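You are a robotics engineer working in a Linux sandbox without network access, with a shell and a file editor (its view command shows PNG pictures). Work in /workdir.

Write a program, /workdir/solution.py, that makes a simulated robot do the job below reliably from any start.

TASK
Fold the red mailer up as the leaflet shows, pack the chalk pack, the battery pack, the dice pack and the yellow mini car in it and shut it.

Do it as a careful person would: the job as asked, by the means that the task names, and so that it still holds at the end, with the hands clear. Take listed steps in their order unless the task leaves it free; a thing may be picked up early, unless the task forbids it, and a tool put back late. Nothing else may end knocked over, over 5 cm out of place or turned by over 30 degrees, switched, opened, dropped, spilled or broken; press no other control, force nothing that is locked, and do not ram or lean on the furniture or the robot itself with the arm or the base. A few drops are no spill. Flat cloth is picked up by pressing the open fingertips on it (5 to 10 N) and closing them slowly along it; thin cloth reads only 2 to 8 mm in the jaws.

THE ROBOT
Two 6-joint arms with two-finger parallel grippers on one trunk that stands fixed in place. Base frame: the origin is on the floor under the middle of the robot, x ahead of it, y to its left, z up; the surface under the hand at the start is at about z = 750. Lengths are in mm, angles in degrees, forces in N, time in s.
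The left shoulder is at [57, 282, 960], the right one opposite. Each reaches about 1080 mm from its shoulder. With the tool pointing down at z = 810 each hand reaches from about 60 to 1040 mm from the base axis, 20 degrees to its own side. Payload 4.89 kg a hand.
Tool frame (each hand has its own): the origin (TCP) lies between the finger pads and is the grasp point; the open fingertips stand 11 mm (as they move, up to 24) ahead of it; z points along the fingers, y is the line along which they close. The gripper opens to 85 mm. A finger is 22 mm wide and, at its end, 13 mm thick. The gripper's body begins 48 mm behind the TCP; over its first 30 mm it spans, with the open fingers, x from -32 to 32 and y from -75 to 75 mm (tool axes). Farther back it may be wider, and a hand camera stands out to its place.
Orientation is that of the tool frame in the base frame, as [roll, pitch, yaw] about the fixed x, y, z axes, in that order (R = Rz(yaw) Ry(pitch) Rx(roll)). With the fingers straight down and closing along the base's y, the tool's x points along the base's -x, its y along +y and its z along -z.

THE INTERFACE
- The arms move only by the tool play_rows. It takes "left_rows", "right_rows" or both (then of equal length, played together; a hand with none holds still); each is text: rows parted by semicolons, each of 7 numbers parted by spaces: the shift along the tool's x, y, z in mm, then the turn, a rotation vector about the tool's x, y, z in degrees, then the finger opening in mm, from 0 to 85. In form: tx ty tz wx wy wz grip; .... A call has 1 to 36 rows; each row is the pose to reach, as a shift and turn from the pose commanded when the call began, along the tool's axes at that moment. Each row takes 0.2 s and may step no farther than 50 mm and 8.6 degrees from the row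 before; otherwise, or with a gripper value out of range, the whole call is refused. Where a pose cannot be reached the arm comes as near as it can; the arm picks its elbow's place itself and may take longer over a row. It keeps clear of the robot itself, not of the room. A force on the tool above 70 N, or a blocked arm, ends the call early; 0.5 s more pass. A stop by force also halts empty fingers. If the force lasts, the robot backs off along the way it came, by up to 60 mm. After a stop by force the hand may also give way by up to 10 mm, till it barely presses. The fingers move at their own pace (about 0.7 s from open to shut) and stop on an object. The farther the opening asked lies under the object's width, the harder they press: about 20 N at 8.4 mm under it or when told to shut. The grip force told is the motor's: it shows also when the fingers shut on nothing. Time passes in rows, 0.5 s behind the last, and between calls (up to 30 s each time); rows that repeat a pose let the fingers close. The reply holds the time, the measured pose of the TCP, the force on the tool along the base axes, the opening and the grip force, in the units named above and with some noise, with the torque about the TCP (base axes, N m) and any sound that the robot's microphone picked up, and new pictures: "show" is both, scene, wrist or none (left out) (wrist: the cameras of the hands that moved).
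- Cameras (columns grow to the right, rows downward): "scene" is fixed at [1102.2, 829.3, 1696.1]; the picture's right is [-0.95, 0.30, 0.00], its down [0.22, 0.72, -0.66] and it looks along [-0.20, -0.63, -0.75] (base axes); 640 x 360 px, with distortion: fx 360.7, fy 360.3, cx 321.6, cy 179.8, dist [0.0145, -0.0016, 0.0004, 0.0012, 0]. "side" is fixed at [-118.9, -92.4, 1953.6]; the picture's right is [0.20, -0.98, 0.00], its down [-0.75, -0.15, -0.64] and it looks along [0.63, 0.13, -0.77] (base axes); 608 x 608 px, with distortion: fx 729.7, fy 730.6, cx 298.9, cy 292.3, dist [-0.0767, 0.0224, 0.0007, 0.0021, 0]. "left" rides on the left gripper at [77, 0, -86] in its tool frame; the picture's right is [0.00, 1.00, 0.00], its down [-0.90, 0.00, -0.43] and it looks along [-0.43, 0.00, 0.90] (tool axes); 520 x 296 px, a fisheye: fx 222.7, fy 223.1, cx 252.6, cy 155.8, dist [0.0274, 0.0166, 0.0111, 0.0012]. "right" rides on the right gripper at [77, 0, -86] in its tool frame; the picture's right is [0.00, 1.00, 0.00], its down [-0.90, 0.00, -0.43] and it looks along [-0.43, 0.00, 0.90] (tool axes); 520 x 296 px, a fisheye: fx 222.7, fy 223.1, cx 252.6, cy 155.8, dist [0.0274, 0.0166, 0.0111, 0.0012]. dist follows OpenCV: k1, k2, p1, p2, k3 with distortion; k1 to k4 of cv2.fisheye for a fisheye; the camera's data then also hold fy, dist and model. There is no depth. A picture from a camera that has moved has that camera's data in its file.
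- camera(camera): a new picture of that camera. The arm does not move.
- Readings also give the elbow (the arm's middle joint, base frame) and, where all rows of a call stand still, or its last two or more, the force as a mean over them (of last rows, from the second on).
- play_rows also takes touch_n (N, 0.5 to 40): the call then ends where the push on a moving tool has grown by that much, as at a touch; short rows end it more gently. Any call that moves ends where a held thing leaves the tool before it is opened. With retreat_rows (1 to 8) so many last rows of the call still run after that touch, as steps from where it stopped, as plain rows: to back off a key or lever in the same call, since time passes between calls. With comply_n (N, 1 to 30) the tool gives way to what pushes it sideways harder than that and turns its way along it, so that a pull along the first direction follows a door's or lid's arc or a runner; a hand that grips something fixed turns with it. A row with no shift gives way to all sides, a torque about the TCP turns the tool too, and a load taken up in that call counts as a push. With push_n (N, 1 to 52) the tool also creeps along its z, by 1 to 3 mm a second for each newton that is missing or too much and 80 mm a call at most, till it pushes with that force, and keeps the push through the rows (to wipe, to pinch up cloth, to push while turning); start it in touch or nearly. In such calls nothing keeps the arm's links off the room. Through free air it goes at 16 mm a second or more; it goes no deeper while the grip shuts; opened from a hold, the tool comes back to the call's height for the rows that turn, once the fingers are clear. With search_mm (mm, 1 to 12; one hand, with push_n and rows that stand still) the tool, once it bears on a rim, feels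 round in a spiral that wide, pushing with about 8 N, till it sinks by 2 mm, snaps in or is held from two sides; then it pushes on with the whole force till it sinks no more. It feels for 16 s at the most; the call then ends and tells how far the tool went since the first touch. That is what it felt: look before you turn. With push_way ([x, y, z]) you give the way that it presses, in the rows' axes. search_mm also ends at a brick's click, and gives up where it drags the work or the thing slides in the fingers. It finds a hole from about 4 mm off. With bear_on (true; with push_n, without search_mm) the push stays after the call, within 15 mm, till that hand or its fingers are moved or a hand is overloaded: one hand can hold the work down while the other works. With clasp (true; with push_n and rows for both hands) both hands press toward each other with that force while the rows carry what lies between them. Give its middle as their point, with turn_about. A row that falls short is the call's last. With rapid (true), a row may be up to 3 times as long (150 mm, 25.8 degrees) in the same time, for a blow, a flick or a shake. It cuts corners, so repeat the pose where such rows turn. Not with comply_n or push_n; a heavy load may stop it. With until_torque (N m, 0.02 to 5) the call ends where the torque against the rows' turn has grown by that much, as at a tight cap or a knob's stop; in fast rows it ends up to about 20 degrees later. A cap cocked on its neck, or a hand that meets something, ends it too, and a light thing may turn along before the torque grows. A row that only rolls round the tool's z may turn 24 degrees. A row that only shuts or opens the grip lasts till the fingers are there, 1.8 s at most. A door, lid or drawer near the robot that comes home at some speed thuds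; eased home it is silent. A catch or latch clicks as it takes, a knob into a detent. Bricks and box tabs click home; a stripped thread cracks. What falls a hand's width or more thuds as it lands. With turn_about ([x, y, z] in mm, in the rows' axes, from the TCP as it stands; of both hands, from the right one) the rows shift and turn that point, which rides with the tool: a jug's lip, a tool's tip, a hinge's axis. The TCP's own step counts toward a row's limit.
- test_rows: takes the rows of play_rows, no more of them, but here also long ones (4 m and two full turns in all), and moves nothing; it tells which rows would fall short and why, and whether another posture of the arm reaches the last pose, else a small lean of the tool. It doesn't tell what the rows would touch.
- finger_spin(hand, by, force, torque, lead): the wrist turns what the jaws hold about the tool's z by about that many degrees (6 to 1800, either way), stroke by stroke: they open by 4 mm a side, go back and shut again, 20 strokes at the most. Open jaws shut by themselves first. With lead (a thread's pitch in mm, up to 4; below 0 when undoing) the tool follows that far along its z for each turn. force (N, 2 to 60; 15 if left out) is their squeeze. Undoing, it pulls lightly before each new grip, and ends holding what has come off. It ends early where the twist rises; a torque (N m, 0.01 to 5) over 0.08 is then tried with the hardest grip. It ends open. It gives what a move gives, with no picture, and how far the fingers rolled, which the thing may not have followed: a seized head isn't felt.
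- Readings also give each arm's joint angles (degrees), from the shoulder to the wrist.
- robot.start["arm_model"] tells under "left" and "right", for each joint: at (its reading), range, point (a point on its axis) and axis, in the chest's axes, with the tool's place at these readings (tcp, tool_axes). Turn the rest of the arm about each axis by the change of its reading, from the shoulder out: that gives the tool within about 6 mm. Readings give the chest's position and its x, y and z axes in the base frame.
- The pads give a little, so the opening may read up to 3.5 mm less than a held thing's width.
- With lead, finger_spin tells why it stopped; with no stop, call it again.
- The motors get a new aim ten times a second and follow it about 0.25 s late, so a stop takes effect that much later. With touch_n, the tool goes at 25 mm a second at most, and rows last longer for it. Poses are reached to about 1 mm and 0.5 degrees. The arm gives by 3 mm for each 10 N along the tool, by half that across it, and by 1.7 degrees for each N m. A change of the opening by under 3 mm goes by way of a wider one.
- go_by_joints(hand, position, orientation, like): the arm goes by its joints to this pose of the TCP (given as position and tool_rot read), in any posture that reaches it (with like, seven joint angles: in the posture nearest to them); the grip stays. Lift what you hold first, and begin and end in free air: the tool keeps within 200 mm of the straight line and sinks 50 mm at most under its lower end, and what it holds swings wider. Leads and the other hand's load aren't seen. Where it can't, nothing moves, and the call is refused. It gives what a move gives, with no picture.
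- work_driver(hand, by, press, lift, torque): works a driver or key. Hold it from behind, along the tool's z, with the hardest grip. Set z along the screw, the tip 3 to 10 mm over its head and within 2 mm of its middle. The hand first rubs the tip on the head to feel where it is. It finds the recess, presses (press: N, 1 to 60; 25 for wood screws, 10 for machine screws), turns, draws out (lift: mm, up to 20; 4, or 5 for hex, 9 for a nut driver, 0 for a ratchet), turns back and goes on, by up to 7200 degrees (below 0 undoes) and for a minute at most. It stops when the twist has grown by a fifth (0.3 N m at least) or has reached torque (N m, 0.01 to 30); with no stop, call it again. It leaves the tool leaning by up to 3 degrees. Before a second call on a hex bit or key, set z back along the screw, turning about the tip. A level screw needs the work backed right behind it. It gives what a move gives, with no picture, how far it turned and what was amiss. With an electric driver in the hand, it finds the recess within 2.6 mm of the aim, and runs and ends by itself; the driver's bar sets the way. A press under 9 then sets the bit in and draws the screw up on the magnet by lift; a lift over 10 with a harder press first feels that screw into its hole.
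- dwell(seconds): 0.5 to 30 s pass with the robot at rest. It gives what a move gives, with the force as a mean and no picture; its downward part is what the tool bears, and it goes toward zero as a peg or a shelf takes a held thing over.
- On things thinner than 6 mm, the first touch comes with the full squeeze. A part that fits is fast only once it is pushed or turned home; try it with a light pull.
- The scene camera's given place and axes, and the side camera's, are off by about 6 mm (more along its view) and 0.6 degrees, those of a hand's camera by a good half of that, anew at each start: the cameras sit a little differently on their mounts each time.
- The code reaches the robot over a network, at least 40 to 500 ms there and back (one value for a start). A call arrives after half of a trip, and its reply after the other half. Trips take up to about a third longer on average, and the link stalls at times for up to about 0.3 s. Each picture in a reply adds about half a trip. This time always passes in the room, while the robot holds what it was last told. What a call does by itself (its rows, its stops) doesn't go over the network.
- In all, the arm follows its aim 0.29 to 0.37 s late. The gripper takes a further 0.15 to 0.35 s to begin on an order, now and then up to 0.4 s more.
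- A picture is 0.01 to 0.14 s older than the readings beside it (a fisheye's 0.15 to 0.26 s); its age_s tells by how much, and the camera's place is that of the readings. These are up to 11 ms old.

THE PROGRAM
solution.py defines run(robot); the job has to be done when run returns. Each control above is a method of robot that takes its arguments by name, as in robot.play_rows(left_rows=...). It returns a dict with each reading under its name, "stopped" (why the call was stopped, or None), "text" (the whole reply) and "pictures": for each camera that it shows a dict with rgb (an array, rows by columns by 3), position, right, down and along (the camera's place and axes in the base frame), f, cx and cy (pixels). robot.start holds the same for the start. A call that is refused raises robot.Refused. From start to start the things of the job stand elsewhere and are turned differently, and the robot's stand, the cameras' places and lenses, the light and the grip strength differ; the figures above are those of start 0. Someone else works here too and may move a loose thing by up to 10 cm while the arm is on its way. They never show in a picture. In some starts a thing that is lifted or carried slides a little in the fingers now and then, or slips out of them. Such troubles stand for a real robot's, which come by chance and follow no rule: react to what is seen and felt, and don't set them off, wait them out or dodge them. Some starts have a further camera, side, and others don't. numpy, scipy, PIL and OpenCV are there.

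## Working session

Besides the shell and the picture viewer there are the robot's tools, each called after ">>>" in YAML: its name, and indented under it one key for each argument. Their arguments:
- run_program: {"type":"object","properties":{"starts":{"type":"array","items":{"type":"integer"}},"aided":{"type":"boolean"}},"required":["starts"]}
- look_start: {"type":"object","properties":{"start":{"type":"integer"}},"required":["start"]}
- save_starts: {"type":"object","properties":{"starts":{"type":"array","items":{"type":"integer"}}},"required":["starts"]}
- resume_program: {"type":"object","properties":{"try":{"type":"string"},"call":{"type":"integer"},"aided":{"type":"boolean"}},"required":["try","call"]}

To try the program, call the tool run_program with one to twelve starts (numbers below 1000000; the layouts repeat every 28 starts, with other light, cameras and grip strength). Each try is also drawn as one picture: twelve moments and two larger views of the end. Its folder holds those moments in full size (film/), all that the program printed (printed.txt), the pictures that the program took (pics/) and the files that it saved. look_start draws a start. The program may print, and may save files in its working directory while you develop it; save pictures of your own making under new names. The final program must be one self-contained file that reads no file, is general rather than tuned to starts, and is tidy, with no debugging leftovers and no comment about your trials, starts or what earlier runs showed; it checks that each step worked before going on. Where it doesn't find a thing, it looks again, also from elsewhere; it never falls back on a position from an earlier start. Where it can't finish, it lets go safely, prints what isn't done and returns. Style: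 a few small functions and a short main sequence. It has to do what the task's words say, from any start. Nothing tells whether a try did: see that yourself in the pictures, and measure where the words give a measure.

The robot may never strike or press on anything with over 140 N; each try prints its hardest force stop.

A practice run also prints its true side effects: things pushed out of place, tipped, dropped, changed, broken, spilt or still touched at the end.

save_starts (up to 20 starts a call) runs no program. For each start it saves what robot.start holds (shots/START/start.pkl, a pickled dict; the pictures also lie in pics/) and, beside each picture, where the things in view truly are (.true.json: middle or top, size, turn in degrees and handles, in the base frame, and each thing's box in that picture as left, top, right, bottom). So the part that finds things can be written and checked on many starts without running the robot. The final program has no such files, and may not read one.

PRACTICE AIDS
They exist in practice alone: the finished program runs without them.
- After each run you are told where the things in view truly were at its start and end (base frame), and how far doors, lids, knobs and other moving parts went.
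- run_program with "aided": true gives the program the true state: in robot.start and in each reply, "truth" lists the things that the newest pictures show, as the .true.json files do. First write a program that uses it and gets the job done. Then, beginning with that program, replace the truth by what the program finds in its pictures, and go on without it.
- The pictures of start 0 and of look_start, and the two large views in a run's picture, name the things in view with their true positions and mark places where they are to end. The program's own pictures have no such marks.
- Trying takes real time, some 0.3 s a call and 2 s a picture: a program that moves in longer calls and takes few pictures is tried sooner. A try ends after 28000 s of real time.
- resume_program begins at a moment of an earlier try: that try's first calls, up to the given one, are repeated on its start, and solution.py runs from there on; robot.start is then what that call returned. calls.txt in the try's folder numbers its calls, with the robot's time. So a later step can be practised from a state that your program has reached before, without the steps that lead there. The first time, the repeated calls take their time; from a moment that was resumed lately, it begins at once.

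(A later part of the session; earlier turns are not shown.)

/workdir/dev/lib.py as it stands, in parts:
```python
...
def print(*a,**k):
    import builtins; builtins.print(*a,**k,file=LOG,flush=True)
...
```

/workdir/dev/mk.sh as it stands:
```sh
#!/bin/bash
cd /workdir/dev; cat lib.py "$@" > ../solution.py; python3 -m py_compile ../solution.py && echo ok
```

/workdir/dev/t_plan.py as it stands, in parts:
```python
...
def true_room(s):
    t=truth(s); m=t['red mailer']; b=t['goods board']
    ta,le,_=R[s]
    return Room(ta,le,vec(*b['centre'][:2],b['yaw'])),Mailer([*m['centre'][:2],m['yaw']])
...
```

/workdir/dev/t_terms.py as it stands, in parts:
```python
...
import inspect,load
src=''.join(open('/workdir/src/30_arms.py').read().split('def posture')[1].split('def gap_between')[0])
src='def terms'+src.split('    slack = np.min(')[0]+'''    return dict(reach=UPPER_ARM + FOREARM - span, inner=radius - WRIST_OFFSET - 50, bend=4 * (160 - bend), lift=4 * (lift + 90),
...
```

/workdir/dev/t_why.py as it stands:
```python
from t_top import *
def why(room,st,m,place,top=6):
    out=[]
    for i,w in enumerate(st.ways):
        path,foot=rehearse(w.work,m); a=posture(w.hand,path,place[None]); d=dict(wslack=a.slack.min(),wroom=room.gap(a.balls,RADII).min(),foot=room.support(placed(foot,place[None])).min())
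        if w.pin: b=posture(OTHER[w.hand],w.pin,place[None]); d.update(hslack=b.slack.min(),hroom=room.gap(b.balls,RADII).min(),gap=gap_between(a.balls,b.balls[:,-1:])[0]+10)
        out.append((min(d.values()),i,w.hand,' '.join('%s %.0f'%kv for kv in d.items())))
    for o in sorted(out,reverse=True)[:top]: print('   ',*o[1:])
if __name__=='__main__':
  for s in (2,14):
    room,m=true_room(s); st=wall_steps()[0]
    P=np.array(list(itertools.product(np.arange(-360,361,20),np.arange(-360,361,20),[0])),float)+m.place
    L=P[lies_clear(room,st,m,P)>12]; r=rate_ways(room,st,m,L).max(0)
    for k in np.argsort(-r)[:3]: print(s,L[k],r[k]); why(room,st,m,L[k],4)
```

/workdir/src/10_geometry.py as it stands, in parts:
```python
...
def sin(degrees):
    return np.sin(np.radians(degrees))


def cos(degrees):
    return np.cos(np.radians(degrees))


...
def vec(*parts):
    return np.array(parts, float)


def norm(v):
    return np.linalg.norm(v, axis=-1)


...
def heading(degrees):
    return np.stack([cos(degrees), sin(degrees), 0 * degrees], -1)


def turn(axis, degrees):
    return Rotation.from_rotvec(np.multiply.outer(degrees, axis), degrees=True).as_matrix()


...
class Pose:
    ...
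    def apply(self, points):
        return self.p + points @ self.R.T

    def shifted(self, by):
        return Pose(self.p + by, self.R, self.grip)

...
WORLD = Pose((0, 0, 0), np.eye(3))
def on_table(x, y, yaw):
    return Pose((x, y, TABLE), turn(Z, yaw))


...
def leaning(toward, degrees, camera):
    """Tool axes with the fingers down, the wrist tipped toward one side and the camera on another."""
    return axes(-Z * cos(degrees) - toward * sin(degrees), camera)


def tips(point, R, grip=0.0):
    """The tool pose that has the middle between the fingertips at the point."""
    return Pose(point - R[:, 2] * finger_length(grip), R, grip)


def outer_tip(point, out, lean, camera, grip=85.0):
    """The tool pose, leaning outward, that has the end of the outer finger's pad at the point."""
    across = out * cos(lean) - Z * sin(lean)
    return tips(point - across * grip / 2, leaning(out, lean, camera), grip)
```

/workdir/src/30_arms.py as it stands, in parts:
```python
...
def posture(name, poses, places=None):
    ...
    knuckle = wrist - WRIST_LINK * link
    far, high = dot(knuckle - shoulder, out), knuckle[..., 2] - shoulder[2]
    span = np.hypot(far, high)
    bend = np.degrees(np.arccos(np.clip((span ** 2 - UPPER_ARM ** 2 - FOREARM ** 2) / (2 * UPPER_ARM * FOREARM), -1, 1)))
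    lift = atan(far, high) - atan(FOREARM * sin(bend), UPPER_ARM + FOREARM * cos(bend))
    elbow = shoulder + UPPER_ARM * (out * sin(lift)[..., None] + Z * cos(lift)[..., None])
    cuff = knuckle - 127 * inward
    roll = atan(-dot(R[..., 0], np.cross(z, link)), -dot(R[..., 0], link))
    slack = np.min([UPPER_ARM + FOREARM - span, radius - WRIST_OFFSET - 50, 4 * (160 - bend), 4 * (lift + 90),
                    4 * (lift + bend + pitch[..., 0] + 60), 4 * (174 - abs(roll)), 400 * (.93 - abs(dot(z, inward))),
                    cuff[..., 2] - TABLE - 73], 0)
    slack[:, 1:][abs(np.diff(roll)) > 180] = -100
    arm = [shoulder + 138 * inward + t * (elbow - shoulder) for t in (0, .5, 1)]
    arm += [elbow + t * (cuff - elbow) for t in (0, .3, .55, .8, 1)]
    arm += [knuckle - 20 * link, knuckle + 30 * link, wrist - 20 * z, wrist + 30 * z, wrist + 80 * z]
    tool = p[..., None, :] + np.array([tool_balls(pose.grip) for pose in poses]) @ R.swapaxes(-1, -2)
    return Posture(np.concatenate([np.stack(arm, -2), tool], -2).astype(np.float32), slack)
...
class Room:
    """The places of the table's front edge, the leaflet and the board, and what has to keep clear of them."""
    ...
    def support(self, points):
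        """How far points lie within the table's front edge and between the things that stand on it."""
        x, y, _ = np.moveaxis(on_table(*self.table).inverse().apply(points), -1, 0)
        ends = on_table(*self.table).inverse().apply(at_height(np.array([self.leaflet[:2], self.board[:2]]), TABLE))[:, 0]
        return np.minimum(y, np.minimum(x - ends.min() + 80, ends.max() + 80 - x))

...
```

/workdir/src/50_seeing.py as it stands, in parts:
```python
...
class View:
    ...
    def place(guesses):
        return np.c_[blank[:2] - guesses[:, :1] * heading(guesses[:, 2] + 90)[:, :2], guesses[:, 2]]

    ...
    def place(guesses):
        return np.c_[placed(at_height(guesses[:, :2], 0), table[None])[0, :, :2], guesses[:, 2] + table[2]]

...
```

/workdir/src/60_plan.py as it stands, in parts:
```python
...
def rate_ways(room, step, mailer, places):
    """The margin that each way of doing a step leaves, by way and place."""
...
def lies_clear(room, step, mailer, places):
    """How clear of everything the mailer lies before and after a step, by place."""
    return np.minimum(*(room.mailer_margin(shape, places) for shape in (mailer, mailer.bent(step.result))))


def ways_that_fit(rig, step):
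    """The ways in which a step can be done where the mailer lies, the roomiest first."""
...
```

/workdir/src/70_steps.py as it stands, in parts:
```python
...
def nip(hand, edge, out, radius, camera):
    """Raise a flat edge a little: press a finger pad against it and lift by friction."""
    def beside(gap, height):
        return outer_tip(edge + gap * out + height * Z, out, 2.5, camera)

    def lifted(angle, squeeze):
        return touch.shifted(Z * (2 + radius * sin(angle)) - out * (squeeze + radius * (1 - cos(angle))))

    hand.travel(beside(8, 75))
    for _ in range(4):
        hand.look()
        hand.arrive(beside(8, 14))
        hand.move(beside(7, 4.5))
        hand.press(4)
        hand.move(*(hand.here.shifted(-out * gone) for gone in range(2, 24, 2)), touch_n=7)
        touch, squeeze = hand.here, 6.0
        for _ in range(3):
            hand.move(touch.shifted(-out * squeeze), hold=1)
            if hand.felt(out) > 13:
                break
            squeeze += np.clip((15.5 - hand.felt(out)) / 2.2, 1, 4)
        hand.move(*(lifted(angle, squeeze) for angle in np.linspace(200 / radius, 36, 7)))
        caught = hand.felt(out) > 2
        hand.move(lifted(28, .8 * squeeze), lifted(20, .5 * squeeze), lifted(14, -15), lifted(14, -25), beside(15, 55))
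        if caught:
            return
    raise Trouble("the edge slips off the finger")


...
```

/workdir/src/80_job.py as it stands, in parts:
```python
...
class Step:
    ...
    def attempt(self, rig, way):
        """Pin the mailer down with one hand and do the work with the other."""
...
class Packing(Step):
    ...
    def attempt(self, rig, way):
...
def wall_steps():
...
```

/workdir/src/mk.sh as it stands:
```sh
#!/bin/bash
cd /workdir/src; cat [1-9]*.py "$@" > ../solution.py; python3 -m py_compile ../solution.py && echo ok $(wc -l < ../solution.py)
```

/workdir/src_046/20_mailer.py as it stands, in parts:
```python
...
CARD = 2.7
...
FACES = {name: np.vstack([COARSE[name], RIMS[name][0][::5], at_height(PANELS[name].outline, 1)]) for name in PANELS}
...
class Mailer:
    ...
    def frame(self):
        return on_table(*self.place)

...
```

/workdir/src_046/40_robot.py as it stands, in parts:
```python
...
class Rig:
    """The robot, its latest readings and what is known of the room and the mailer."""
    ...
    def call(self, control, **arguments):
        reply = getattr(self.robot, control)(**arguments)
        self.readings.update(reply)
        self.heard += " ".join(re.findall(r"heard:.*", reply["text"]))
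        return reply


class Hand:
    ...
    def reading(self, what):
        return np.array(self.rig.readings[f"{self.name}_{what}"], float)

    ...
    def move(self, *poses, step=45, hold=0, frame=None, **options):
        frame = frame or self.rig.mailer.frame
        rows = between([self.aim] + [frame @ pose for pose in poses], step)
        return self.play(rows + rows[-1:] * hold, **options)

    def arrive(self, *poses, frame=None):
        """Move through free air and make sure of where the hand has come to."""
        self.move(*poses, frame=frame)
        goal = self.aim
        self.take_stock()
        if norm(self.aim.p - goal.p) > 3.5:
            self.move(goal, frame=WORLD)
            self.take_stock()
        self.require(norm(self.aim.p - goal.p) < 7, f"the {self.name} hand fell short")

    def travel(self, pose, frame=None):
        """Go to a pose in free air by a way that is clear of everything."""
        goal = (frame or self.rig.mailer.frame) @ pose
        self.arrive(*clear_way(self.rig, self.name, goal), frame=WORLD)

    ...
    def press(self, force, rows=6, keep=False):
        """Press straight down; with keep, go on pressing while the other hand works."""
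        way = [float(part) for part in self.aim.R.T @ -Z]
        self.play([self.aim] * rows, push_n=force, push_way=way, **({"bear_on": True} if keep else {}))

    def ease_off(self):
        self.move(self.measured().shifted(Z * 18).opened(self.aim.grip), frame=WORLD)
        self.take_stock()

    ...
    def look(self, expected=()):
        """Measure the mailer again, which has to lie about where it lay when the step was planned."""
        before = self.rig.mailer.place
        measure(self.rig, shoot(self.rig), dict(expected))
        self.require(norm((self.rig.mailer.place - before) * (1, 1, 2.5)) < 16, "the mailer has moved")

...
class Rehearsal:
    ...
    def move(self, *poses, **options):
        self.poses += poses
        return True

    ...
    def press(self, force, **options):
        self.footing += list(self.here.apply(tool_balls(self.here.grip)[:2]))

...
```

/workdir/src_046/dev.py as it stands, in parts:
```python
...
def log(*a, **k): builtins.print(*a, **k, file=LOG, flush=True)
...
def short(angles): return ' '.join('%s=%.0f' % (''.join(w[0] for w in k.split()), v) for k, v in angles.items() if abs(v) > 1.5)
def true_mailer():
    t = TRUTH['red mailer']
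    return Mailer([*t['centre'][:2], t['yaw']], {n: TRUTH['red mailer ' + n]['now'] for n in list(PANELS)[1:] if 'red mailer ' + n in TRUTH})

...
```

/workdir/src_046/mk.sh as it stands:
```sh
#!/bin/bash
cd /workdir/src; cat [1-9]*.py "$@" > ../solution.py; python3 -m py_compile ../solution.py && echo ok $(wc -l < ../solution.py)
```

```bash
cd /workdir/src; python3 - <<'E'
import re
def sub(f,a,b):
    s=open(f).read(); assert s.count(a)==1,(f,a,s.count(a)); open(f,'w').write(s.replace(a,b))
sub('30_arms.py','4 * (160 - bend)','4 * (157.5 - bend)')
sub('10_geometry.py','''def outer_tip(point, out, lean, camera, grip=85.0):
    """The tool pose, leaning outward, that has the end of the outer finger's pad at the point."""
    across = out * cos(lean) - Z * sin(lean)
    return tips(point - across * grip / 2, leaning(out, lean, camera), grip)
''','''def outer_tip(point, out, lean, camera, slant=0.0):
    """The open tool, leaning outward and slanted sideways, with the end of the outer finger's pad at the point."""
    across, sideways = out * cos(lean) - Z * sin(lean), turn(out, slant)
    return tips(point + Z * 11 * abs(sin(slant)) - sideways @ across * 42.5, sideways @ leaning(out, lean, camera), 85)
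''')
E
cd ../dev; cat > /tmp/w.py <<'E'
import sys; sys.path.insert(0,'/workdir/dev')
from t_why import *
for s in range(28):
    room,m=true_room(s); st=wall_steps()[0]
    sup=room.support(m.frame.apply(np.array([(x,-115.1,0) for x in (-80,-40,0,40,80)])))
    r=rate_ways(room,st,m,m.place[None]).max(); keep=room.support; room.support=lambda p:keep(p)+200
    r2=rate_ways(room,st,m,m.place[None]).max()
    print(s,m.place.round(),'edge',sup.round(),'base %.0f'%keep(m.frame.apply(FACES['base'])).min(),'clear %.0f'%lies_clear(room,st,m,m.place[None])[0],'fit %.0f nofoot %.0f'%(r,r2))
E
OMP_NUM_THREADS=1 python3 /tmp/w.py
```

```text
0 [ 789.  228. -135.] edge [-16. -15. -15. -15. -14.] base 43 clear 56 fit -27 nofoot 40
1 [ 664.  185. -135.] edge [-26. -26. -26. -26. -27.] base 32 clear 38 fit -38 nofoot 40
2 [325. 569. -87.] edge [ 6.  8. 10. 12. 15.] base 64 clear 19 fit -45 nofoot -45
3 [756.  66. -38.] edge [169. 209. 249. 259. 264.] base 126 clear 33 fit 23 nofoot 23
4 [ 695.  305. -160.] edge [ 55.  38.  21.   4. -13.] base 31 clear 31 fit 27 nofoot 40
5 [ 695.  159. -129.] edge [ 4.  8. 12. 15. 19.] base 60 clear 23 fit 3 nofoot 40
6 [ 764.   57. -167.] edge [93. 72. 51. 30.  9.] base 46 clear 13 fit 40 nofoot 40
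7 [ 758.  291. -118.] edge [-10.   1.  13.  25.  36.] base 39 clear 19 fit 8 nofoot 40
8 [ 667.  158. -141.] edge [  2.  -2.  -6. -11. -15.] base 41 clear 60 fit -15 nofoot 40
9 [ 736.  168. -152.] edge [66. 54. 43. 31. 19.] base 69 clear 30 fit 40 nofoot 40
10 [ 785.  123. -152.] edge [ 33.  22.  10.  -1. -13.] base 37 clear 32 fit 10 nofoot 40
11 [354. 506. -97.] edge [31. 27. 23. 18. 14.] base 70 clear 20 fit -8 nofoot -8
12 [431. 515.  48.] edge [254. 282. 310. 338. 365.] base 114 clear -2 fit 23 nofoot 23
13 [ 818.  261. -141.] edge [39. 35. 31. 27. 23.] base 79 clear 41 fit 22 nofoot 40
14 [340. 437. -83.] edge [16. 21. 26. 31. 35.] base 71 clear 3 fit -8 nofoot -8
15 [ 757.  290. -166.] edge [78. 58. 38. 19. -1.] base 38 clear 74 fit 40 nofoot 40
16 [ 670.  102. -140.] edge [ -9. -11. -14. -16. -19.] base 38 clear 1 fit -24 nofoot 40
17 [ 673.  151. -114.] edge [37. 51. 65. 80. 94.] base 83 clear 12 fit 40 nofoot 40
18 [ 703.  134. -102.] edge [ 62.  84. 106. 128. 149.] base 99 clear 10 fit 40 nofoot 40
19 [ 685.   70. -166.] edge [114.  94.  73.  53.  32.] base 70 clear 29 fit 40 nofoot 40
20 [ 729.  109. -137.] edge [-21. -22. -24. -26. -27.] base 30 clear 39 fit -35 nofoot 40
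21 [ 688.  191. -161.] edge [130. 113.  95.  77.  59.] base 101 clear 22 fit 40 nofoot 40
22 [ 708.   74. -133.] edge [77. 78. 79. 80. 81.] base 134 clear 15 fit 40 nofoot 40
23 [ 760.  352. -149.] edge [45. 35. 26. 16.  6.] base 57 clear 15 fit 18 nofoot 18
24 [ 736.  209. -154.] edge [ 37.  24.  11.  -2. -14.] base 33 clear 55 fit 13 nofoot 40
25 [ 799.  218. -150.] edge [ 22.  11.   0. -10. -21.] base 29 clear 37 fit -1 nofoot 40
26 [ 743.  236. -121.] edge [-26. -16.  -6.   3.  13.] base 26 clear 24 fit -9 nofoot 40
27 [ 769.  239. -146.] edge [75. 67. 60. 52. 45.] base 98 clear 24 fit 40 nofoot 40
```

```bash
cd /workdir/src; python3 - <<'E'
def sub(f,a,b):
    s=open(f).read(); assert s.count(a)==1,(f,a,s.count(a)); open(f,'w').write(s.replace(a,b))
sub('70_steps.py','''    for _ in range(4):
        hand.look()
        hand.arrive(beside(8, 14))
        hand.move(beside(7, 4.5))
        hand.press(4)
''','''    for over_edge in (-3, .8, .3, 1.3):
        hand.look()
        hand.arrive(beside(8, 14))
        hand.move(beside(7, 4.5))
        if hand.move(beside(7, -4), touch_n=3, step=2):
            hand.press(4)
        else:
            hand.arrive(beside(7, over_edge), within=.4)
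''')
sub('40_robot.py','''    def arrive(self, *poses, frame=None):''','''    def arrive(self, *poses, frame=None, within=3.5):''')
sub('40_robot.py','''        if norm(self.aim.p - goal.p) > 3.5:''','''        if norm(self.aim.p - goal.p) > within:''')
E
cat > /tmp/exp.py <<'E'

def now(rig):
    rig.call('camera', camera='scene'); rig.mailer.place = true_mailer().place; return rig.mailer.place
def drag(rig, name, spot, bearing, grip, force, n, lean=0, **opt):
  try:
    hand = rig.hands[name]
    g = tips(vec(*spot, CARD + 4 + lean * .2), leaning(Y, lean, heading(bearing)), grip)
    for d in ((70, 0, 0), (-70, 0, 0)):
        hand.travel(g.shifted(Z * 30)); hand.arrive(g); hand.press(force)
        p0 = rig.mailer.place.copy(); h = hand.here
        hand.move(*(on_table(*(p0 + vec(*d) * t)) @ h for t in np.linspace(0, 1, n + 1)[1:]), frame=WORLD, **opt)
        f = hand.reading('wrist_force')
        hand.ease_off()
        log('drag', 'grip', grip, 'N', force, 'rows', n, 'lean', lean, opt, d, '->', now(rig) - p0, 'F', f)
  except Trouble as e: log(e); hand.ease_off(); now(rig)
def run(robot):
  try:
    rig = Rig(robot); now(rig)
    if rig.mailer.place[1] > 400:
        rig.room = Room(vec(200, 400, -90), vec(520, 950, -93), vec(437, 168, -53))
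        for a in ((85, 16, 14), (85, 16, 3), (85, 16, 34), (0, 16, 14), (0, 16, 3), (85, 25, 14), (40, 16, 14), (85, 8, 3), (0, 16, 14, 25)):
            drag(rig, 'left', (0, 20), 90, *a)
        drag(rig, 'left', (0, 20), 90, 85, 16, 14, push_n=16)
        drag(rig, 'left', (0, 170), 90, 85, 16, 14)
    else:
        global measure, shoot
        shoot = lambda rig: None
        measure = lambda rig, v, e: now(rig)
        rig.room = Room(vec(400, 330, -135), vec(1100, 500, -135), vec(300, -300, -53))
        st = wall_steps()[0]; sup = rig.room.support; rig.room.support = lambda p: sup(p) + 300
        way = ways_that_fit(rig, st)[0]
        st.attempt(rig, way); now(rig); log(short(true_mailer().angles), rig.mailer.place)
  except Exception: log(traceback.format_exc())
E
cd ../dev; python3 -c "
import pickle; R=pickle.load(open('rooms.pkl','rb'))
for s in (1,8,5,26): print(s,R[s])"
```

```text
1 (array([ 594.65195367,  241.3913917 , -134.68332703]), array([1104.43810049,  292.29299679, -138.57221592]), array([ 598.43467016, -272.42647697, -190.68332703]))
8 (array([ 584.24146753,  228.00610486, -135.00886255]), array([1111.28002803,  281.66469823, -155.23108477]), array([ 458.78501193, -178.32519124, -128.34219588]))
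5 (array([ 594.03335009,  236.20009973, -134.32592321]), array([1143.55315635,  251.1512899 , -128.88147877]), array([ 611.49105482, -205.80254693, -132.99258988]))
26 (array([ 672.97270608,  314.94334172, -134.7667932 ]), array([1186.7571657 ,  327.40555779, -130.87790431]), array([ 600.5214123 , -184.10166742,  -45.43345986]))
```

```bash
cd /workdir/src; sed -i 's/Room(vec(400, 330, -135), vec(1100, 500, -135), vec(300, -300, -53))/Room(vec(594, 240, -135), vec(1150, 300, -135), vec(500, -300, -135))/' /tmp/exp.py; ./mk.sh dev.py /tmp/exp.py
```

```text
ok 1899
```

>>> run_program:
  starts: [2,1,8,5]
  aided: true

```text
start 2: the program ran to its end; ended at 163 s after 97 calls; force stops 7, the hardest at 70 N; side effects: none; picture: runs/050_start2/film.png
truly, at the start (base frame, mm): red mailer middle [325.0, 569.0, 751.0], turned -87.0 degrees; chalk pack middle [409.0, 147.0, 767.0], turned -56.0 degrees; red mailer inside top [329.0, 569.0, 753.0], turned -87.0 degrees; battery pack middle [465.0, 189.0, 767.0], turned -50.0 degrees; dice pack middle [521.0, 232.0, 768.0], turned -43.0 degrees; yellow mini car middle [354.0, 104.0, 769.0], turned -59.0 degrees; red mailer back wall middle [411.0, 574.0, 751.0], turned to -0.0 degrees (shut 90.0, open 0.0); red mailer right back ear middle [417.0, 449.0, 751.0], turned to 0.0 degrees (shut 90.0, open 0.0); red mailer right outer wall middle [333.0, 436.0, 751.0], turned to -0.0 degrees (shut 90.0, open 0.0); red mailer lid middle [495.0, 579.0, 751.0], turned to -0.0 degrees (shut 90.0, open 0.0); red mailer right lid wing middle [503.0, 465.0, 751.0], turned to 0.0 degrees (shut 90.0, open 0.0); red mailer right wall top middle [335.0, 403.0, 751.0], turned to 0.0 degrees (shut 90.0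, open 0.0); goods board middle [437.0, 168.0, 754.0], turned -53.0 degrees; red mailer right inner wall middle [337.0, 371.0, 751.0], turned to 0.0 degrees (shut 90.0, open 0.0); red mailer front wall middle [239.0, 564.0, 751.0], turned to 0.0 degrees (shut 90.0, open 0.0); red mailer right front ear middle [248.0, 439.0, 751.0], turned to -0.0 degrees (shut 90.0, open 0.0)
truly, at the end (base frame, mm): red mailer middle [459.0, 585.0, 752.0], turned -79.0 degrees; chalk pack middle [409.0, 147.0, 767.0], turned -56.0 degrees; red mailer inside top [463.0, 586.0, 753.0], turned -79.0 degrees; battery pack middle [465.0, 189.0, 767.0], turned -50.0 degrees; dice pack middle [521.0, 232.0, 768.0], turned -43.0 degrees; yellow mini car middle [354.0, 104.0, 769.0], turned -59.0 degrees; red mailer lid middle [626.0, 619.0, 751.0], turned to 0.1 degrees (shut 90.0, open 0.0); red mailer tuck flap middle [705.0, 635.0, 752.0], turned to 0.4 degrees (shut 90.0, open 0.0); red mailer back wall middle [544.0, 602.0, 752.0], turned to -0.1 degrees (shut 90.0, open 0.0); red mailer left lid wing middle [605.0, 730.0, 752.0], turned to 1.0 degrees (shut 90.0, open 0.0); red mailer right lid wing middle [649.0, 507.0, 752.0], turned to 0.5 degrees (shut 90.0, open 0.0); red mailer left back ear middle [518.0, 724.0, 752.0], turned to 1.2 degrees (shut 90.0, open 0.0); red mailer right back ear middle [567.0, 479.0, 752.0], turned to 0.8 degrees (shut 90.0, open 0.0); red mailer left outer wall middle [433.0, 716.0, 752.0], turned to 0.2 degrees (shut 90.0, open 0.0); red mailer right outer wall middle [485.0, 455.0, 752.0], turned to 0.1 degrees (shut 90.0, open 0.0); red mailer left wall top middle [427.0, 748.0, 752.0], turned to 0.1 degrees (shut 90.0, open 0.0)
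truly, parts that move: red mailer back wall turns from 90 (shut) to 0 (open) degrees: -0 at the start, -0.1 to 0.3 on the way, -0.1 at the end; red mailer right back ear turns from 90 (shut) to 0 (open) degrees: 0 at the start, 0 to 0.8 on the way, 0.8 at the end; red mailer right outer wall turns from 90 (shut) to 0 (open) degrees: -0 at the start, -0 to 0.3 on the way, 0.1 at the end; red mailer lid turns from 90 (shut) to 0 (open) degrees: -0 at the start, -0.4 to 0.1 on the way, 0.1 at the end; red mailer right lid wing turns from 90 (shut) to 0 (open) degrees: 0 at the start, 0 to 0.5 on the way, 0.5 at the end; red mailer right wall top turns from 90 (shut) to 0 (open) degrees: 0 at the start, -0.1 to 0 on the way, -0 at the end; red mailer right inner wall turns from 90 (shut) to 0 (open) degrees: 0 at the start, 0 to 0 on the way, 0 at the end; red mailer front wall turns from 90 (shut) to 0 (open) degrees: 0 at the start, 0 to 0.6 on the way, 0.6 at the end

start 1: the program ran to its end; ended at 51 s after 26 calls; force stops 0; side effects: none; picture: runs/050_start1/film.png
truly, at the start (base frame, mm): red mailer middle [664.0, 185.0, 751.0], turned -135.0 degrees; chalk pack middle [592.0, -312.0, 767.0], turned -14.0 degrees; red mailer inside top [667.0, 182.0, 753.0], turned -135.0 degrees; battery pack middle [605.0, -243.0, 767.0], turned -7.0 degrees; dice pack middle [618.0, -174.0, 768.0], turned -1.0 degrees; yellow mini car middle [579.0, -380.0, 769.0], turned -17.0 degrees; goods board middle [599.0, -277.0, 754.0], turned -11.0 degrees; red mailer right outer wall middle [570.0, 91.0, 751.0], turned to -0.0 degrees (shut 90.0, open 0.0); red mailer right wall top middle [547.0, 67.0, 751.0], turned to 0.0 degrees (shut 90.0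, open 0.0); red mailer right front ear middle [516.0, 156.0, 751.0], turned to -0.0 degrees (shut 90.0, open 0.0); red mailer right inner wall middle [524.0, 45.0, 751.0], turned to 0.0 degrees (shut 90.0, open 0.0); red mailer right back ear middle [636.0, 37.0, 751.0], turned to 0.0 degrees (shut 90.0, open 0.0); red mailer front wall middle [604.0, 245.0, 751.0], turned to -0.0 degrees (shut 90.0, open 0.0); red mailer back wall middle [725.0, 124.0, 751.0], turned to -0.0 degrees (shut 90.0, open 0.0); red mailer right lid wing middle [705.0, -17.0, 751.0], turned to 0.0 degrees (shut 90.0, open 0.0); red mailer lid middle [785.0, 64.0, 751.0], turned to -0.0 degrees (shut 90.0, open 0.0)
truly, at the end (base frame, mm): red mailer middle [667.0, 183.0, 752.0], turned -136.0 degrees; chalk pack middle [592.0, -312.0, 767.0], turned -14.0 degrees; red mailer inside top [670.0, 180.0, 753.0], turned -136.0 degrees; battery pack middle [605.0, -243.0, 767.0], turned -7.0 degrees; dice pack middle [618.0, -174.0, 768.0], turned -1.0 degrees; yellow mini car middle [579.0, -380.0, 769.0], turned -17.0 degrees; red mailer front wall middle [614.0, 238.0, 773.0], turned to 47.8 degrees (shut 90.0, open 0.0); red mailer left front ear middle [704.0, 324.0, 772.0], turned to -0.0 degrees (shut 90.0, open 0.0); red mailer left outer wall middle [763.0, 276.0, 752.0], turned to 0.1 degrees (shut 90.0, open 0.0); red mailer back wall middle [727.0, 121.0, 752.0], turned to 0.0 degrees (shut 90.0, open 0.0); red mailer right front ear middle [525.0, 151.0, 772.0], turned to 0.0 degrees (shut 90.0, open 0.0); red mailer right outer wall middle [571.0, 91.0, 752.0], turned to 0.1 degrees (shut 90.0, open 0.0); red mailer left wall top middle [786.0, 299.0, 752.0], turned to -0.0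 degrees (shut 90.0, open 0.0); red mailer right back ear middle [636.0, 36.0, 752.0], turned to 0.0 degrees (shut 90.0, open 0.0); red mailer right wall top middle [548.0, 68.0, 752.0], turned to -0.0 degrees (shut 90.0, open 0.0); red mailer left inner wall middle [810.0, 321.0, 752.0], turned to -0.0 degrees (shut 90.0, open 0.0)
truly, parts that move: red mailer right outer wall turns from 90 (shut) to 0 (open) degrees: -0 at the start, -0 to 0.1 on the way, 0.1 at the end; red mailer right wall top turns from 90 (shut) to 0 (open) degrees: 0 at the start, 0 to 0 on the way, -0 at the end; red mailer right front ear turns from 90 (shut) to 0 (open) degrees: -0 at the start, -0 to -0 on the way, 0 at the end; red mailer right inner wall turns from 90 (shut) to 0 (open) degrees: 0 at the start, 0 to 0 on the way, -0 at the end; red mailer right back ear turns from 90 (shut) to 0 (open) degrees: 0 at the start, 0 to 0 on the way, 0 at the end; red mailer front wall turns from 90 (shut) to 0 (open) degrees: -0 at the start, -0 to 91.7 on the way, 47.8 at the end; red mailer back wall turns from 90 (shut) to 0 (open) degrees: -0 at the start, -0 to -0 on the way, 0 at the end; red mailer right lid wing turns from 90 (shut) to 0 (open) degrees: 0 at the start, 0 to 0 on the way, 0 at the end

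start 8: the program ran to its end; ended at 39 s after 24 calls; force stops 0; side effects: none; picture: runs/050_start8/film.png
truly, at the start (base frame, mm): red mailer middle [667.0, 158.0, 751.0], turned -141.0 degrees; chalk pack middle [483.0, -198.0, 767.0], turned 48.0 degrees; red mailer inside top [669.0, 155.0, 753.0], turned -141.0 degrees; battery pack middle [429.0, -154.0, 767.0], turned 55.0 degrees; dice pack middle [374.0, -111.0, 768.0], turned 61.0 degrees; yellow mini car middle [538.0, -241.0, 769.0], turned 46.0 degrees; red mailer front wall middle [613.0, 225.0, 751.0], turned to 0.0 degrees (shut 90.0, open 0.0); goods board middle [456.0, -176.0, 754.0], turned 52.0 degrees; red mailer left front ear middle [710.0, 303.0, 751.0], turned to -0.0 degrees (shut 90.0, open 0.0); red mailer left outer wall middle [770.0, 242.0, 751.0], turned to -0.0 degrees (shut 90.0, open 0.0); red mailer left wall top middle [795.0, 263.0, 751.0], turned to 0.0 degrees (shut 90.0, open 0.0); red mailer right lid wing middle [687.0, -46.0, 751.0], turned to 0.0 degrees (shut 90.0, open 0.0); red mailer left inner wall middle [820.0, 284.0, 751.0], turned to 0.0 degrees (shut 90.0, open 0.0); red mailer back wall middle [721.0, 91.0, 751.0], turned to -0.0 degrees (shut 90.0, open 0.0); red mailer right front ear middle [517.0, 145.0, 751.0], turned to -0.0 degrees (shut 90.0, open 0.0); red mailer left back ear middle [817.0, 172.0, 751.0], turned to 0.0 degrees (shut 90.0, open 0.0)
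truly, at the end (base frame, mm): red mailer middle [668.0, 156.0, 752.0], turned -142.0 degrees; chalk pack middle [483.0, -198.0, 767.0], turned 48.0 degrees; red mailer inside top [671.0, 153.0, 753.0], turned -142.0 degrees; battery pack middle [429.0, -154.0, 767.0], turned 55.0 degrees; dice pack middle [374.0, -111.0, 768.0], turned 61.0 degrees; yellow mini car middle [538.0, -241.0, 769.0], turned 46.0 degrees; red mailer front wall middle [621.0, 216.0, 773.0], turned to 48.2 degrees (shut 90.0, open 0.0); red mailer left front ear middle [719.0, 293.0, 773.0], turned to 0.0 degrees (shut 90.0, open 0.0); red mailer left outer wall middle [772.0, 239.0, 752.0], turned to 0.1 degrees (shut 90.0, open 0.0); red mailer right front ear middle [524.0, 138.0, 773.0], turned to 0.0 degrees (shut 90.0, open 0.0); red mailer back wall middle [722.0, 89.0, 752.0], turned to -0.0 degrees (shut 90.0, open 0.0); red mailer left wall top middle [798.0, 259.0, 752.0], turned to -0.0 degrees (shut 90.0, open 0.0); red mailer right outer wall middle [564.0, 73.0, 752.0], turned to 0.1 degrees (shut 90.0, open 0.0); red mailer right back ear middle [623.0, 12.0, 752.0], turned to 0.0 degrees (shut 90.0, open 0.0); red mailer right wall top middle [538.0, 53.0, 752.0], turned to -0.0 degrees (shut 90.0, open 0.0); red mailer left inner wall middle [824.0, 279.0, 752.0], turned to -0.0 degrees (shut 90.0, open 0.0)
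truly, parts that move: red mailer front wall turns from 90 (shut) to 0 (open) degrees: 0 at the start, 0 to 93.6 on the way, 48.2 at the end; red mailer left front ear turns from 90 (shut) to 0 (open) degrees: -0 at the start, -0 to -0 on the way, 0 at the end; red mailer left outer wall turns from 90 (shut) to 0 (open) degrees: -0 at the start, -0 to 0.2 on the way, 0.1 at the end; red mailer left wall top turns from 90 (shut) to 0 (open) degrees: 0 at the start, 0 to 0 on the way, -0 at the end; red mailer right lid wing turns from 90 (shut) to 0 (open) degrees: 0 at the start, 0 to 0 on the way, 0 at the end; red mailer left inner wall turns from 90 (shut) to 0 (open) degrees: 0 at the start, 0 to 0 on the way, -0 at the end; red mailer back wall turns from 90 (shut) to 0 (open) degrees: -0 at the start, -0 to -0 on the way, -0 at the end; red mailer right front ear turns from 90 (shut) to 0 (open) degrees: -0 at the start, -0 to -0 on the way, 0 at the end

start 5: the program ran to its end; ended at 53 s after 26 calls; force stops 0; side effects: none; picture: runs/050_start5/film.png
truly, at the start (base frame, mm): red mailer middle [695.0, 159.0, 751.0], turned -129.0 degrees; chalk pack middle [640.0, -231.0, 767.0], turned 43.0 degrees; red mailer inside top [698.0, 156.0, 753.0], turned -129.0 degrees; battery pack middle [589.0, -183.0, 767.0], turned 49.0 degrees; dice pack middle [538.0, -135.0, 768.0], turned 56.0 degrees; yellow mini car middle [690.0, -280.0, 769.0], turned 40.0 degrees; red mailer right front ear middle [550.0, 116.0, 751.0], turned to -0.0 degrees (shut 90.0, open 0.0); red mailer front wall middle [629.0, 213.0, 751.0], turned to 0.0 degrees (shut 90.0, open 0.0); red mailer right outer wall middle [611.0, 56.0, 751.0], turned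 to -0.0 degrees (shut 90.0, open 0.0); red mailer right wall top middle [590.0, 30.0, 751.0], turned to 0.0 degrees (shut 90.0, open 0.0); red mailer right inner wall middle [569.0, 5.0, 751.0], turned to 0.0 degrees (shut 90.0, open 0.0); goods board middle [614.0, -207.0, 754.0], turned 46.0 degrees; red mailer right back ear middle [681.0, 8.0, 751.0], turned to 0.0 degrees (shut 90.0, open 0.0); red mailer back wall middle [762.0, 104.0, 751.0], turned to -0.0 degrees (shut 90.0, open 0.0); red mailer left front ear middle [709.0, 309.0, 751.0], turned to -0.0 degrees (shut 90.0, open 0.0); red mailer left outer wall middle [779.0, 261.0, 751.0], turned to -0.0 degrees (shut 90.0, open 0.0)
truly, at the end (base frame, mm): red mailer middle [698.0, 157.0, 751.0], turned -130.0 degrees; chalk pack middle [640.0, -231.0, 767.0], turned 43.0 degrees; red mailer inside top [701.0, 155.0, 753.0], turned -130.0 degrees; battery pack middle [589.0, -183.0, 767.0], turned 49.0 degrees; dice pack middle [538.0, -135.0, 768.0], turned 56.0 degrees; yellow mini car middle [690.0, -280.0, 769.0], turned 40.0 degrees; red mailer front wall middle [640.0, 207.0, 773.0], turned to 47.4 degrees (shut 90.0, open 0.0); red mailer left front ear middle [721.0, 301.0, 772.0], turned to -0.0 degrees (shut 90.0, open 0.0); red mailer left outer wall middle [784.0, 259.0, 752.0], turned to 0.0 degrees (shut 90.0, open 0.0); red mailer right front ear middle [559.0, 111.0, 772.0], turned to 0.0 degrees (shut 90.0, open 0.0); red mailer back wall middle [763.0, 101.0, 752.0], turned to 0.0 degrees (shut 90.0, open 0.0); red mailer right outer wall middle [612.0, 56.0, 752.0], turned to 0.1 degrees (shut 90.0, open 0.0); red mailer left wall top middle [806.0, 284.0, 752.0], turned to -0.0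 degrees (shut 90.0, open 0.0); red mailer right back ear middle [681.0, 7.0, 752.0], turned to 0.0 degrees (shut 90.0, open 0.0); red mailer right wall top middle [590.0, 31.0, 752.0], turned to -0.0 degrees (shut 90.0, open 0.0); red mailer left inner wall middle [826.0, 308.0, 752.0], turned to -0.0 degrees (shut 90.0, open 0.0)
truly, parts that move: red mailer right front ear turns from 90 (shut) to 0 (open) degrees: -0 at the start, -0 to -0 on the way, 0 at the end; red mailer front wall turns from 90 (shut) to 0 (open) degrees: 0 at the start, 0 to 91.1 on the way, 47.4 at the end; red mailer right outer wall turns from 90 (shut) to 0 (open) degrees: -0 at the start, -0 to 0.1 on the way, 0.1 at the end; red mailer right wall top turns from 90 (shut) to 0 (open) degrees: 0 at the start, 0 to 0 on the way, -0 at the end; red mailer right inner wall turns from 90 (shut) to 0 (open) degrees: 0 at the start, 0 to 0 on the way, -0 at the end; red mailer right back ear turns from 90 (shut) to 0 (open) degrees: 0 at the start, 0 to 0 on the way, 0 at the end; red mailer back wall turns from 90 (shut) to 0 (open) degrees: -0 at the start, -0 to -0 on the way, 0 at the end; red mailer left front ear turns from 90 (shut) to 0 (open) degrees: -0 at the start, -0 to -0 on the way, -0 at the end
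```

```bash
cd /workdir; cat runs/050_start2/log.txt; for s in 1 8 5; do cat runs/050_start$s/log.txt; grep "nip\|scoop" runs/050_start$s/trace.txt | grep -v "^[0-9]* [0-9]* now" | cut -c1-200; done
```

```text
drag grip 85 N 16 rows 14 lean 0 {} (70, 0, 0) -> [49.  4.  1.] F [-5.6 -0.8 13.4]
drag grip 85 N 16 rows 14 lean 0 {} (-70, 0, 0) -> [-57.   0.   0.] F [ 2.6 -0.6  8.3]
the left arm was stopped: stopped in row 3 (left hand): the force on the tool passed its limit at 70 N (the readings are from after the stop); the commanded pose is now the measured one
the left arm was stopped: stopped in row 15 (left hand): the force on the tool passed its limit at 70 N (the readings are from after the stop); the commanded pose is now the measured one
the left arm was stopped: stopped in row 9 (left hand): the force on the tool passed its limit at 70 N (the readings are from after the stop); the commanded pose is now the measured one
the left arm was stopped: stopped in row 2 (left hand): the force on the tool passed its limit at 70 N (the readings are from after the stop); the commanded pose is now the measured one
the left arm was stopped: stopped in row 3 (left hand): the force on the tool passed its limit at 70 N (the readings are from after the stop); the commanded pose is now the measured one
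the left arm was stopped: stopped in row 12 (left hand): the force on the tool passed its limit at 70 N (the readings are from after the stop); the commanded pose is now the measured one
drag grip 85 N 8 rows 3 lean 0 {} (70, 0, 0) -> [42.  2.  0.] F [-4.3  0.8  8.9]
drag grip 85 N 8 rows 3 lean 0 {} (-70, 0, 0) -> [-41.   0.   0.] F [2.7 0.4 4.8]
drag grip 0 N 16 rows 14 lean 25 {} (70, 0, 0) -> [42.  1.  1.] F [-5.2  0.3 11.9]
drag grip 0 N 16 rows 14 lean 25 {} (-70, 0, 0) -> [-32.   2.   0.] F [ 6.6 -0.5 16. ]
drag grip 85 N 16 rows 14 lean 0 {'push_n': 16} (70, 0, 0) -> [54.  0.  6.] F [-6.4 -0.9 13.2]
drag grip 85 N 16 rows 14 lean 0 {'push_n': 16} (-70, 0, 0) -> [-59.  -2.   0.] F [ 4.9  0.2 14.4]
the left arm was stopped: stopped in row 8 (left hand): the force on the tool passed its limit at 70 N (the readings are from after the stop); the commanded pose is now the measured one
RAISE THE FRONT WALL way 16 left c1 t0
fw=48 [ 667.  183. -136.]
7 19 nip:1267 *L [-40.9 -77.4 78. ] F[ 0.1 -0.2 -0.4] g85.4 R [40.1 11. 7.7] F[ 9.4 -3.5 40.5] g0.2 
8 20 nip:1267 *L [-40.1 -80.9 76.4] F[-1. -0.1 -0.8] g85.4 R [40.1 11. 7.7] F[ 8.4 -3.7 39.8] g0.2 
10 22 nip:1270 *L [-39.5 -82.5 16.4] F[0. 0. 0.8] g85.4 R [40. 11. 7.7] F[ 9. -3.5 41.2] g0.2 
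11 23 nip:1271 *L [-39.9 -79. 6.6] F[-0.6 -0.6 -0.1] g85.4 R [39.9 11. 7.7] F[ 8.5 -3.7 39.8] g0.2 
12 25 nip:1272 *L [-39.9 -77.9 0.2] F[-0.6 -1.1 1.7] g85.6 R [39.8 11. 7.7] F[ 8.2 -3.7 40.1] g0.2 
13 27 nip:1273 *L [-39.9 -78.1 0. ] F[-0.4 0. 3.6] g85.2 R [39.8 11. 7.7] F[ 9. -3.9 39.6] g0.2 
14 29 nip:1276 *L [-40. -71.9 -1. ] F[-1.1 -1.3 1.8] g86.1 R [39.7 11.1 7.7] F[ 7.8 -3.7 40.5] g0.2 
15 30 nip:1279 *L [-40.4 -70.7 -1.4] F[ -0.9 -13.2 6. ] g86.6 R [39.4 11.6 7.7] F[ 7.1 -2. 38.8] g0.2 
16 32 nip:1283 *L [-40.9 -69.5 1.6] F[ 0.2 -1.6 -0.8] g85.3 R [39.1 12.1 7.9] F[ 5.9 -0.8 37.8] g0.2 stopped in row 3 (left hand): the held thing left the tool; the commanded pose is now the measured 
17 34 nip:1283 *L [-41.5 -57.1 36.2] F[-2.3 -8.5 0.7] g85.5 R [38.9 12.6 7.9] F[ 5.3 -0.2 38.1] g0.2 
18 36 nip:1285 *L [-40.9 -86.4 57.6] F[-0.5 0.5 0.1] g85.3 R [38.9 12.6 7.9] F[ 5.4 -0.1 38.6] g0.2 
20 38 scoop:1300 *L [-42.5 -82.7 20.5] F[-0.8 -0. -0.4] g85.3 R [40.1 10.4 7.9] F[ 6.6 0.8 39.7] g0.2 
21 43 scoop:1301 *L [-37.7 -18. 72.2] F[ 1.3 -4.7 1.1] g85.3 R [39.8 10.8 7.8] F[ 5.3 0.4 38.5] g0.2 
22 46 scoop:1302 *L [-35.6 -92.2 64.4] F[ 1.3 0. -1.5] g85.3 R [39.9 10.9 7.8] F[ 4.9 0.9 39. ] g0.2 
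23 48 scoop:1303 *L [-37.9 -96.1 81.9] F[-0.2 0.3 -0.3] g85.3 R [39.8 10.8 7.8] F[ 4.9 -1.4 38.5] g0.2 
RAISE THE FRONT WALL way 16 left c1 t0
fw=48 [ 668.  156. -142.]
6 12 nip:1267 *L [-41. -80.9 76.5] F[-0.6 0.2 -0.6] g85.4 R [39.9 8.5 8. ] F[10.4 -3.4 40.3] g0.1 
8 13 nip:1270 *L [-39.3 -80.4 16.5] F[-0.4 -0.3 -0.2] g85.4 R [39.8 8.6 8. ] F[10.6 -2.5 38.5] g0.1 
9 14 nip:1271 *L [-39.7 -78.8 6.1] F[-0.3 0.5 -1.2] g85.4 R [39.8 8.5 8. ] F[ 9.2 -2.4 39.5] g0.1 
10 16 nip:1272 *L [-39.5 -79. 0.3] F[-0.9 0.5 1.1] g85.4 R [39.8 8.5 8. ] F[ 9.2 -2.5 40.3] g0.1 
11 18 nip:1273 *L [-39.6 -79. 0. ] F[0. 0.5 3.1] g85.4 R [39.7 8.6 8. ] F[ 8.8 -2.1 38.7] g0.1 
12 20 nip:1276 *L [-39.6 -73.2 -1.4] F[ 0.4 -1.5 3. ] g86.6 R [39.7 8.6 8. ] F[ 8.7 -2.6 38.6] g0.1 
13 21 nip:1279 *L [-39.7 -73. -1.7] F[ 0.5 -19.6 5.5] g86.6 R [39.7 8.6 8. ] F[ 8.1 -2.2 38.6] g0.1 
14 23 nip:1283 *L [-40.7 -59.7 34.2] F[ -3. -10.8 1.3] g85.6 R [39. 9.7 7.8] F[ 8.2 0. 38.6] g0.1 
15 25 nip:1285 *L [-38.3 -87.3 56.2] F[ 0.3 -0.1 0.5] g85.2 R [39. 9.7 7.8] F[ 7.9 0. 39.3] g0.1 
17 27 scoop:1300 *L [-40.8 -83.2 22.7] F[-0.3 -0.4 0. ] g85.2 R [39.8 8.4 7.7] F[ 7.4 1. 39.9] g0.1 
18 32 scoop:1301 *L [-39.3 -17.2 69.9] F[-0.7 -2.9 0.1] g85.2 R [39.7 8.5 7.7] F[ 6.7 0.7 39.5] g0.1 
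19 35 scoop:1302 *L [-38.7 -93.3 63.9] F[0.4 0.6 0.7] g85.2 R [39.5 8.4 7.7] F[ 7.7 -0.2 38.5] g0.1 
20 36 scoop:1303 *L [-38.5 -96.2 81.2] F[-0.4 -0.4 0.7] g85.2 R [39.5 8.4 7.7] F[ 5.6 -0.1 38. ] g0.1 
RAISE THE FRONT WALL way 16 left c1 t0
fw=47 [ 698.  157. -130.]
6 16 nip:1267 *L [-40.1 -81. 78. ] F[ 0.1 -0.1 0.8] g85.2 R [40.6 7.7 7.6] F[ 7.6 -4.3 40. ] g0.1 
8 18 nip:1270 *L [-40.8 -78.9 16.1] F[-0.7 -0.3 0.7] g85.2 R [40.5 7.8 7.7] F[ 8.5 -3.4 39.5] g0.1 
9 20 nip:1271 *L [-39.5 -80.1 6.7] F[-0.4 -0. 0.6] g85.2 R [40.6 7.8 7.6] F[ 7.5 -3.5 39.6] g0.1 
10 21 nip:1272 *L [-39.3 -80.4 1.8] F[-0.9 -0.5 1.7] g85.2 R [40.5 7.8 7.7] F[ 7. -3.9 39.2] g0.1 
11 24 nip:1273 *L [-39.2 -80.4 1.6] F[-0.9 -0.8 3.8] g85.2 R [40.5 7.9 7.6] F[ 7.8 -4.1 39.5] g0.1 
12 25 nip:1276 *L [-38.7 -77.9 1.3] F[ 0.3 -0.9 1.8] g85.2 R [40.3 7.8 7.7] F[ 8.4 -4.2 39.7] g0.1 
13 27 nip:1279 *L [-39.6 -72.9 1.5] F[-0.2 -2.1 4.3] g85.2 R [40.4 7.9 7.6] F[ 7.5 -3.6 39.3] g0.1 
14 28 nip:1279 *L [-39.5 -71.8 1.2] F[-1.3 -8.4 3.4] g85.6 R [40.4 7.9 7.6] F[ 7.7 -4.1 39.3] g0.1 
15 30 nip:1279 *L [-39.9 -70.8 1.2] F[ -2.1 -14.1 5.3] g85.6 R [40.1 8.2 7.8] F[ 6.5 -2.1 38.8] g0.1 
16 32 nip:1283 *L [-41.1 -57.7 35.7] F[-1.8 -9.5 1. ] g85.6 R [39.9 9.6 7.7] F[ 5.4 0. 39.4] g0.1 
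17 35 nip:1285 *L [-42.1 -86. 54.9] F[-0. 0.2 0.7] g84.9 R [39.8 9.6 7.7] F[ 4.9 -0.9 39.1] g0.1 
19 37 scoop:1300 *L [-42.8 -81.3 18.2] F[-0.1 0.2 -0.2] g84.9 R [40.2 8.2 7.7] F[ 6. 0.5 38.7] g0.1 
20 38 scoop:1300 *L [-38.3 -83.8 23. ] F[-0.3 0.5 -0.5] g84.9 R [40.2 8.2 7.7] F[ 5. -0.4 38.8] g0.1 
21 44 scoop:1301 *L [-39.7 -17.4 71.9] F[-2.3 -3.9 1.5] g84.9 R [40.1 8.5 7.8] F[ 4.2 -0.2 38.3] g0.1 
22 47 scoop:1302 *L [-39.2 -93.4 64.6] F[ 0.2 -0.4 0.5] g84.9 R [40. 8.5 7.8] F[ 4.1 0.1 37.3] g0.1 
23 49 scoop:1303 *L [-39.5 -98.1 82.2] F[0.3 0.5 0.4] g84.9 R [40. 8.5 7.8] F[ 3.1 0.2 37.8] g0.1 
```

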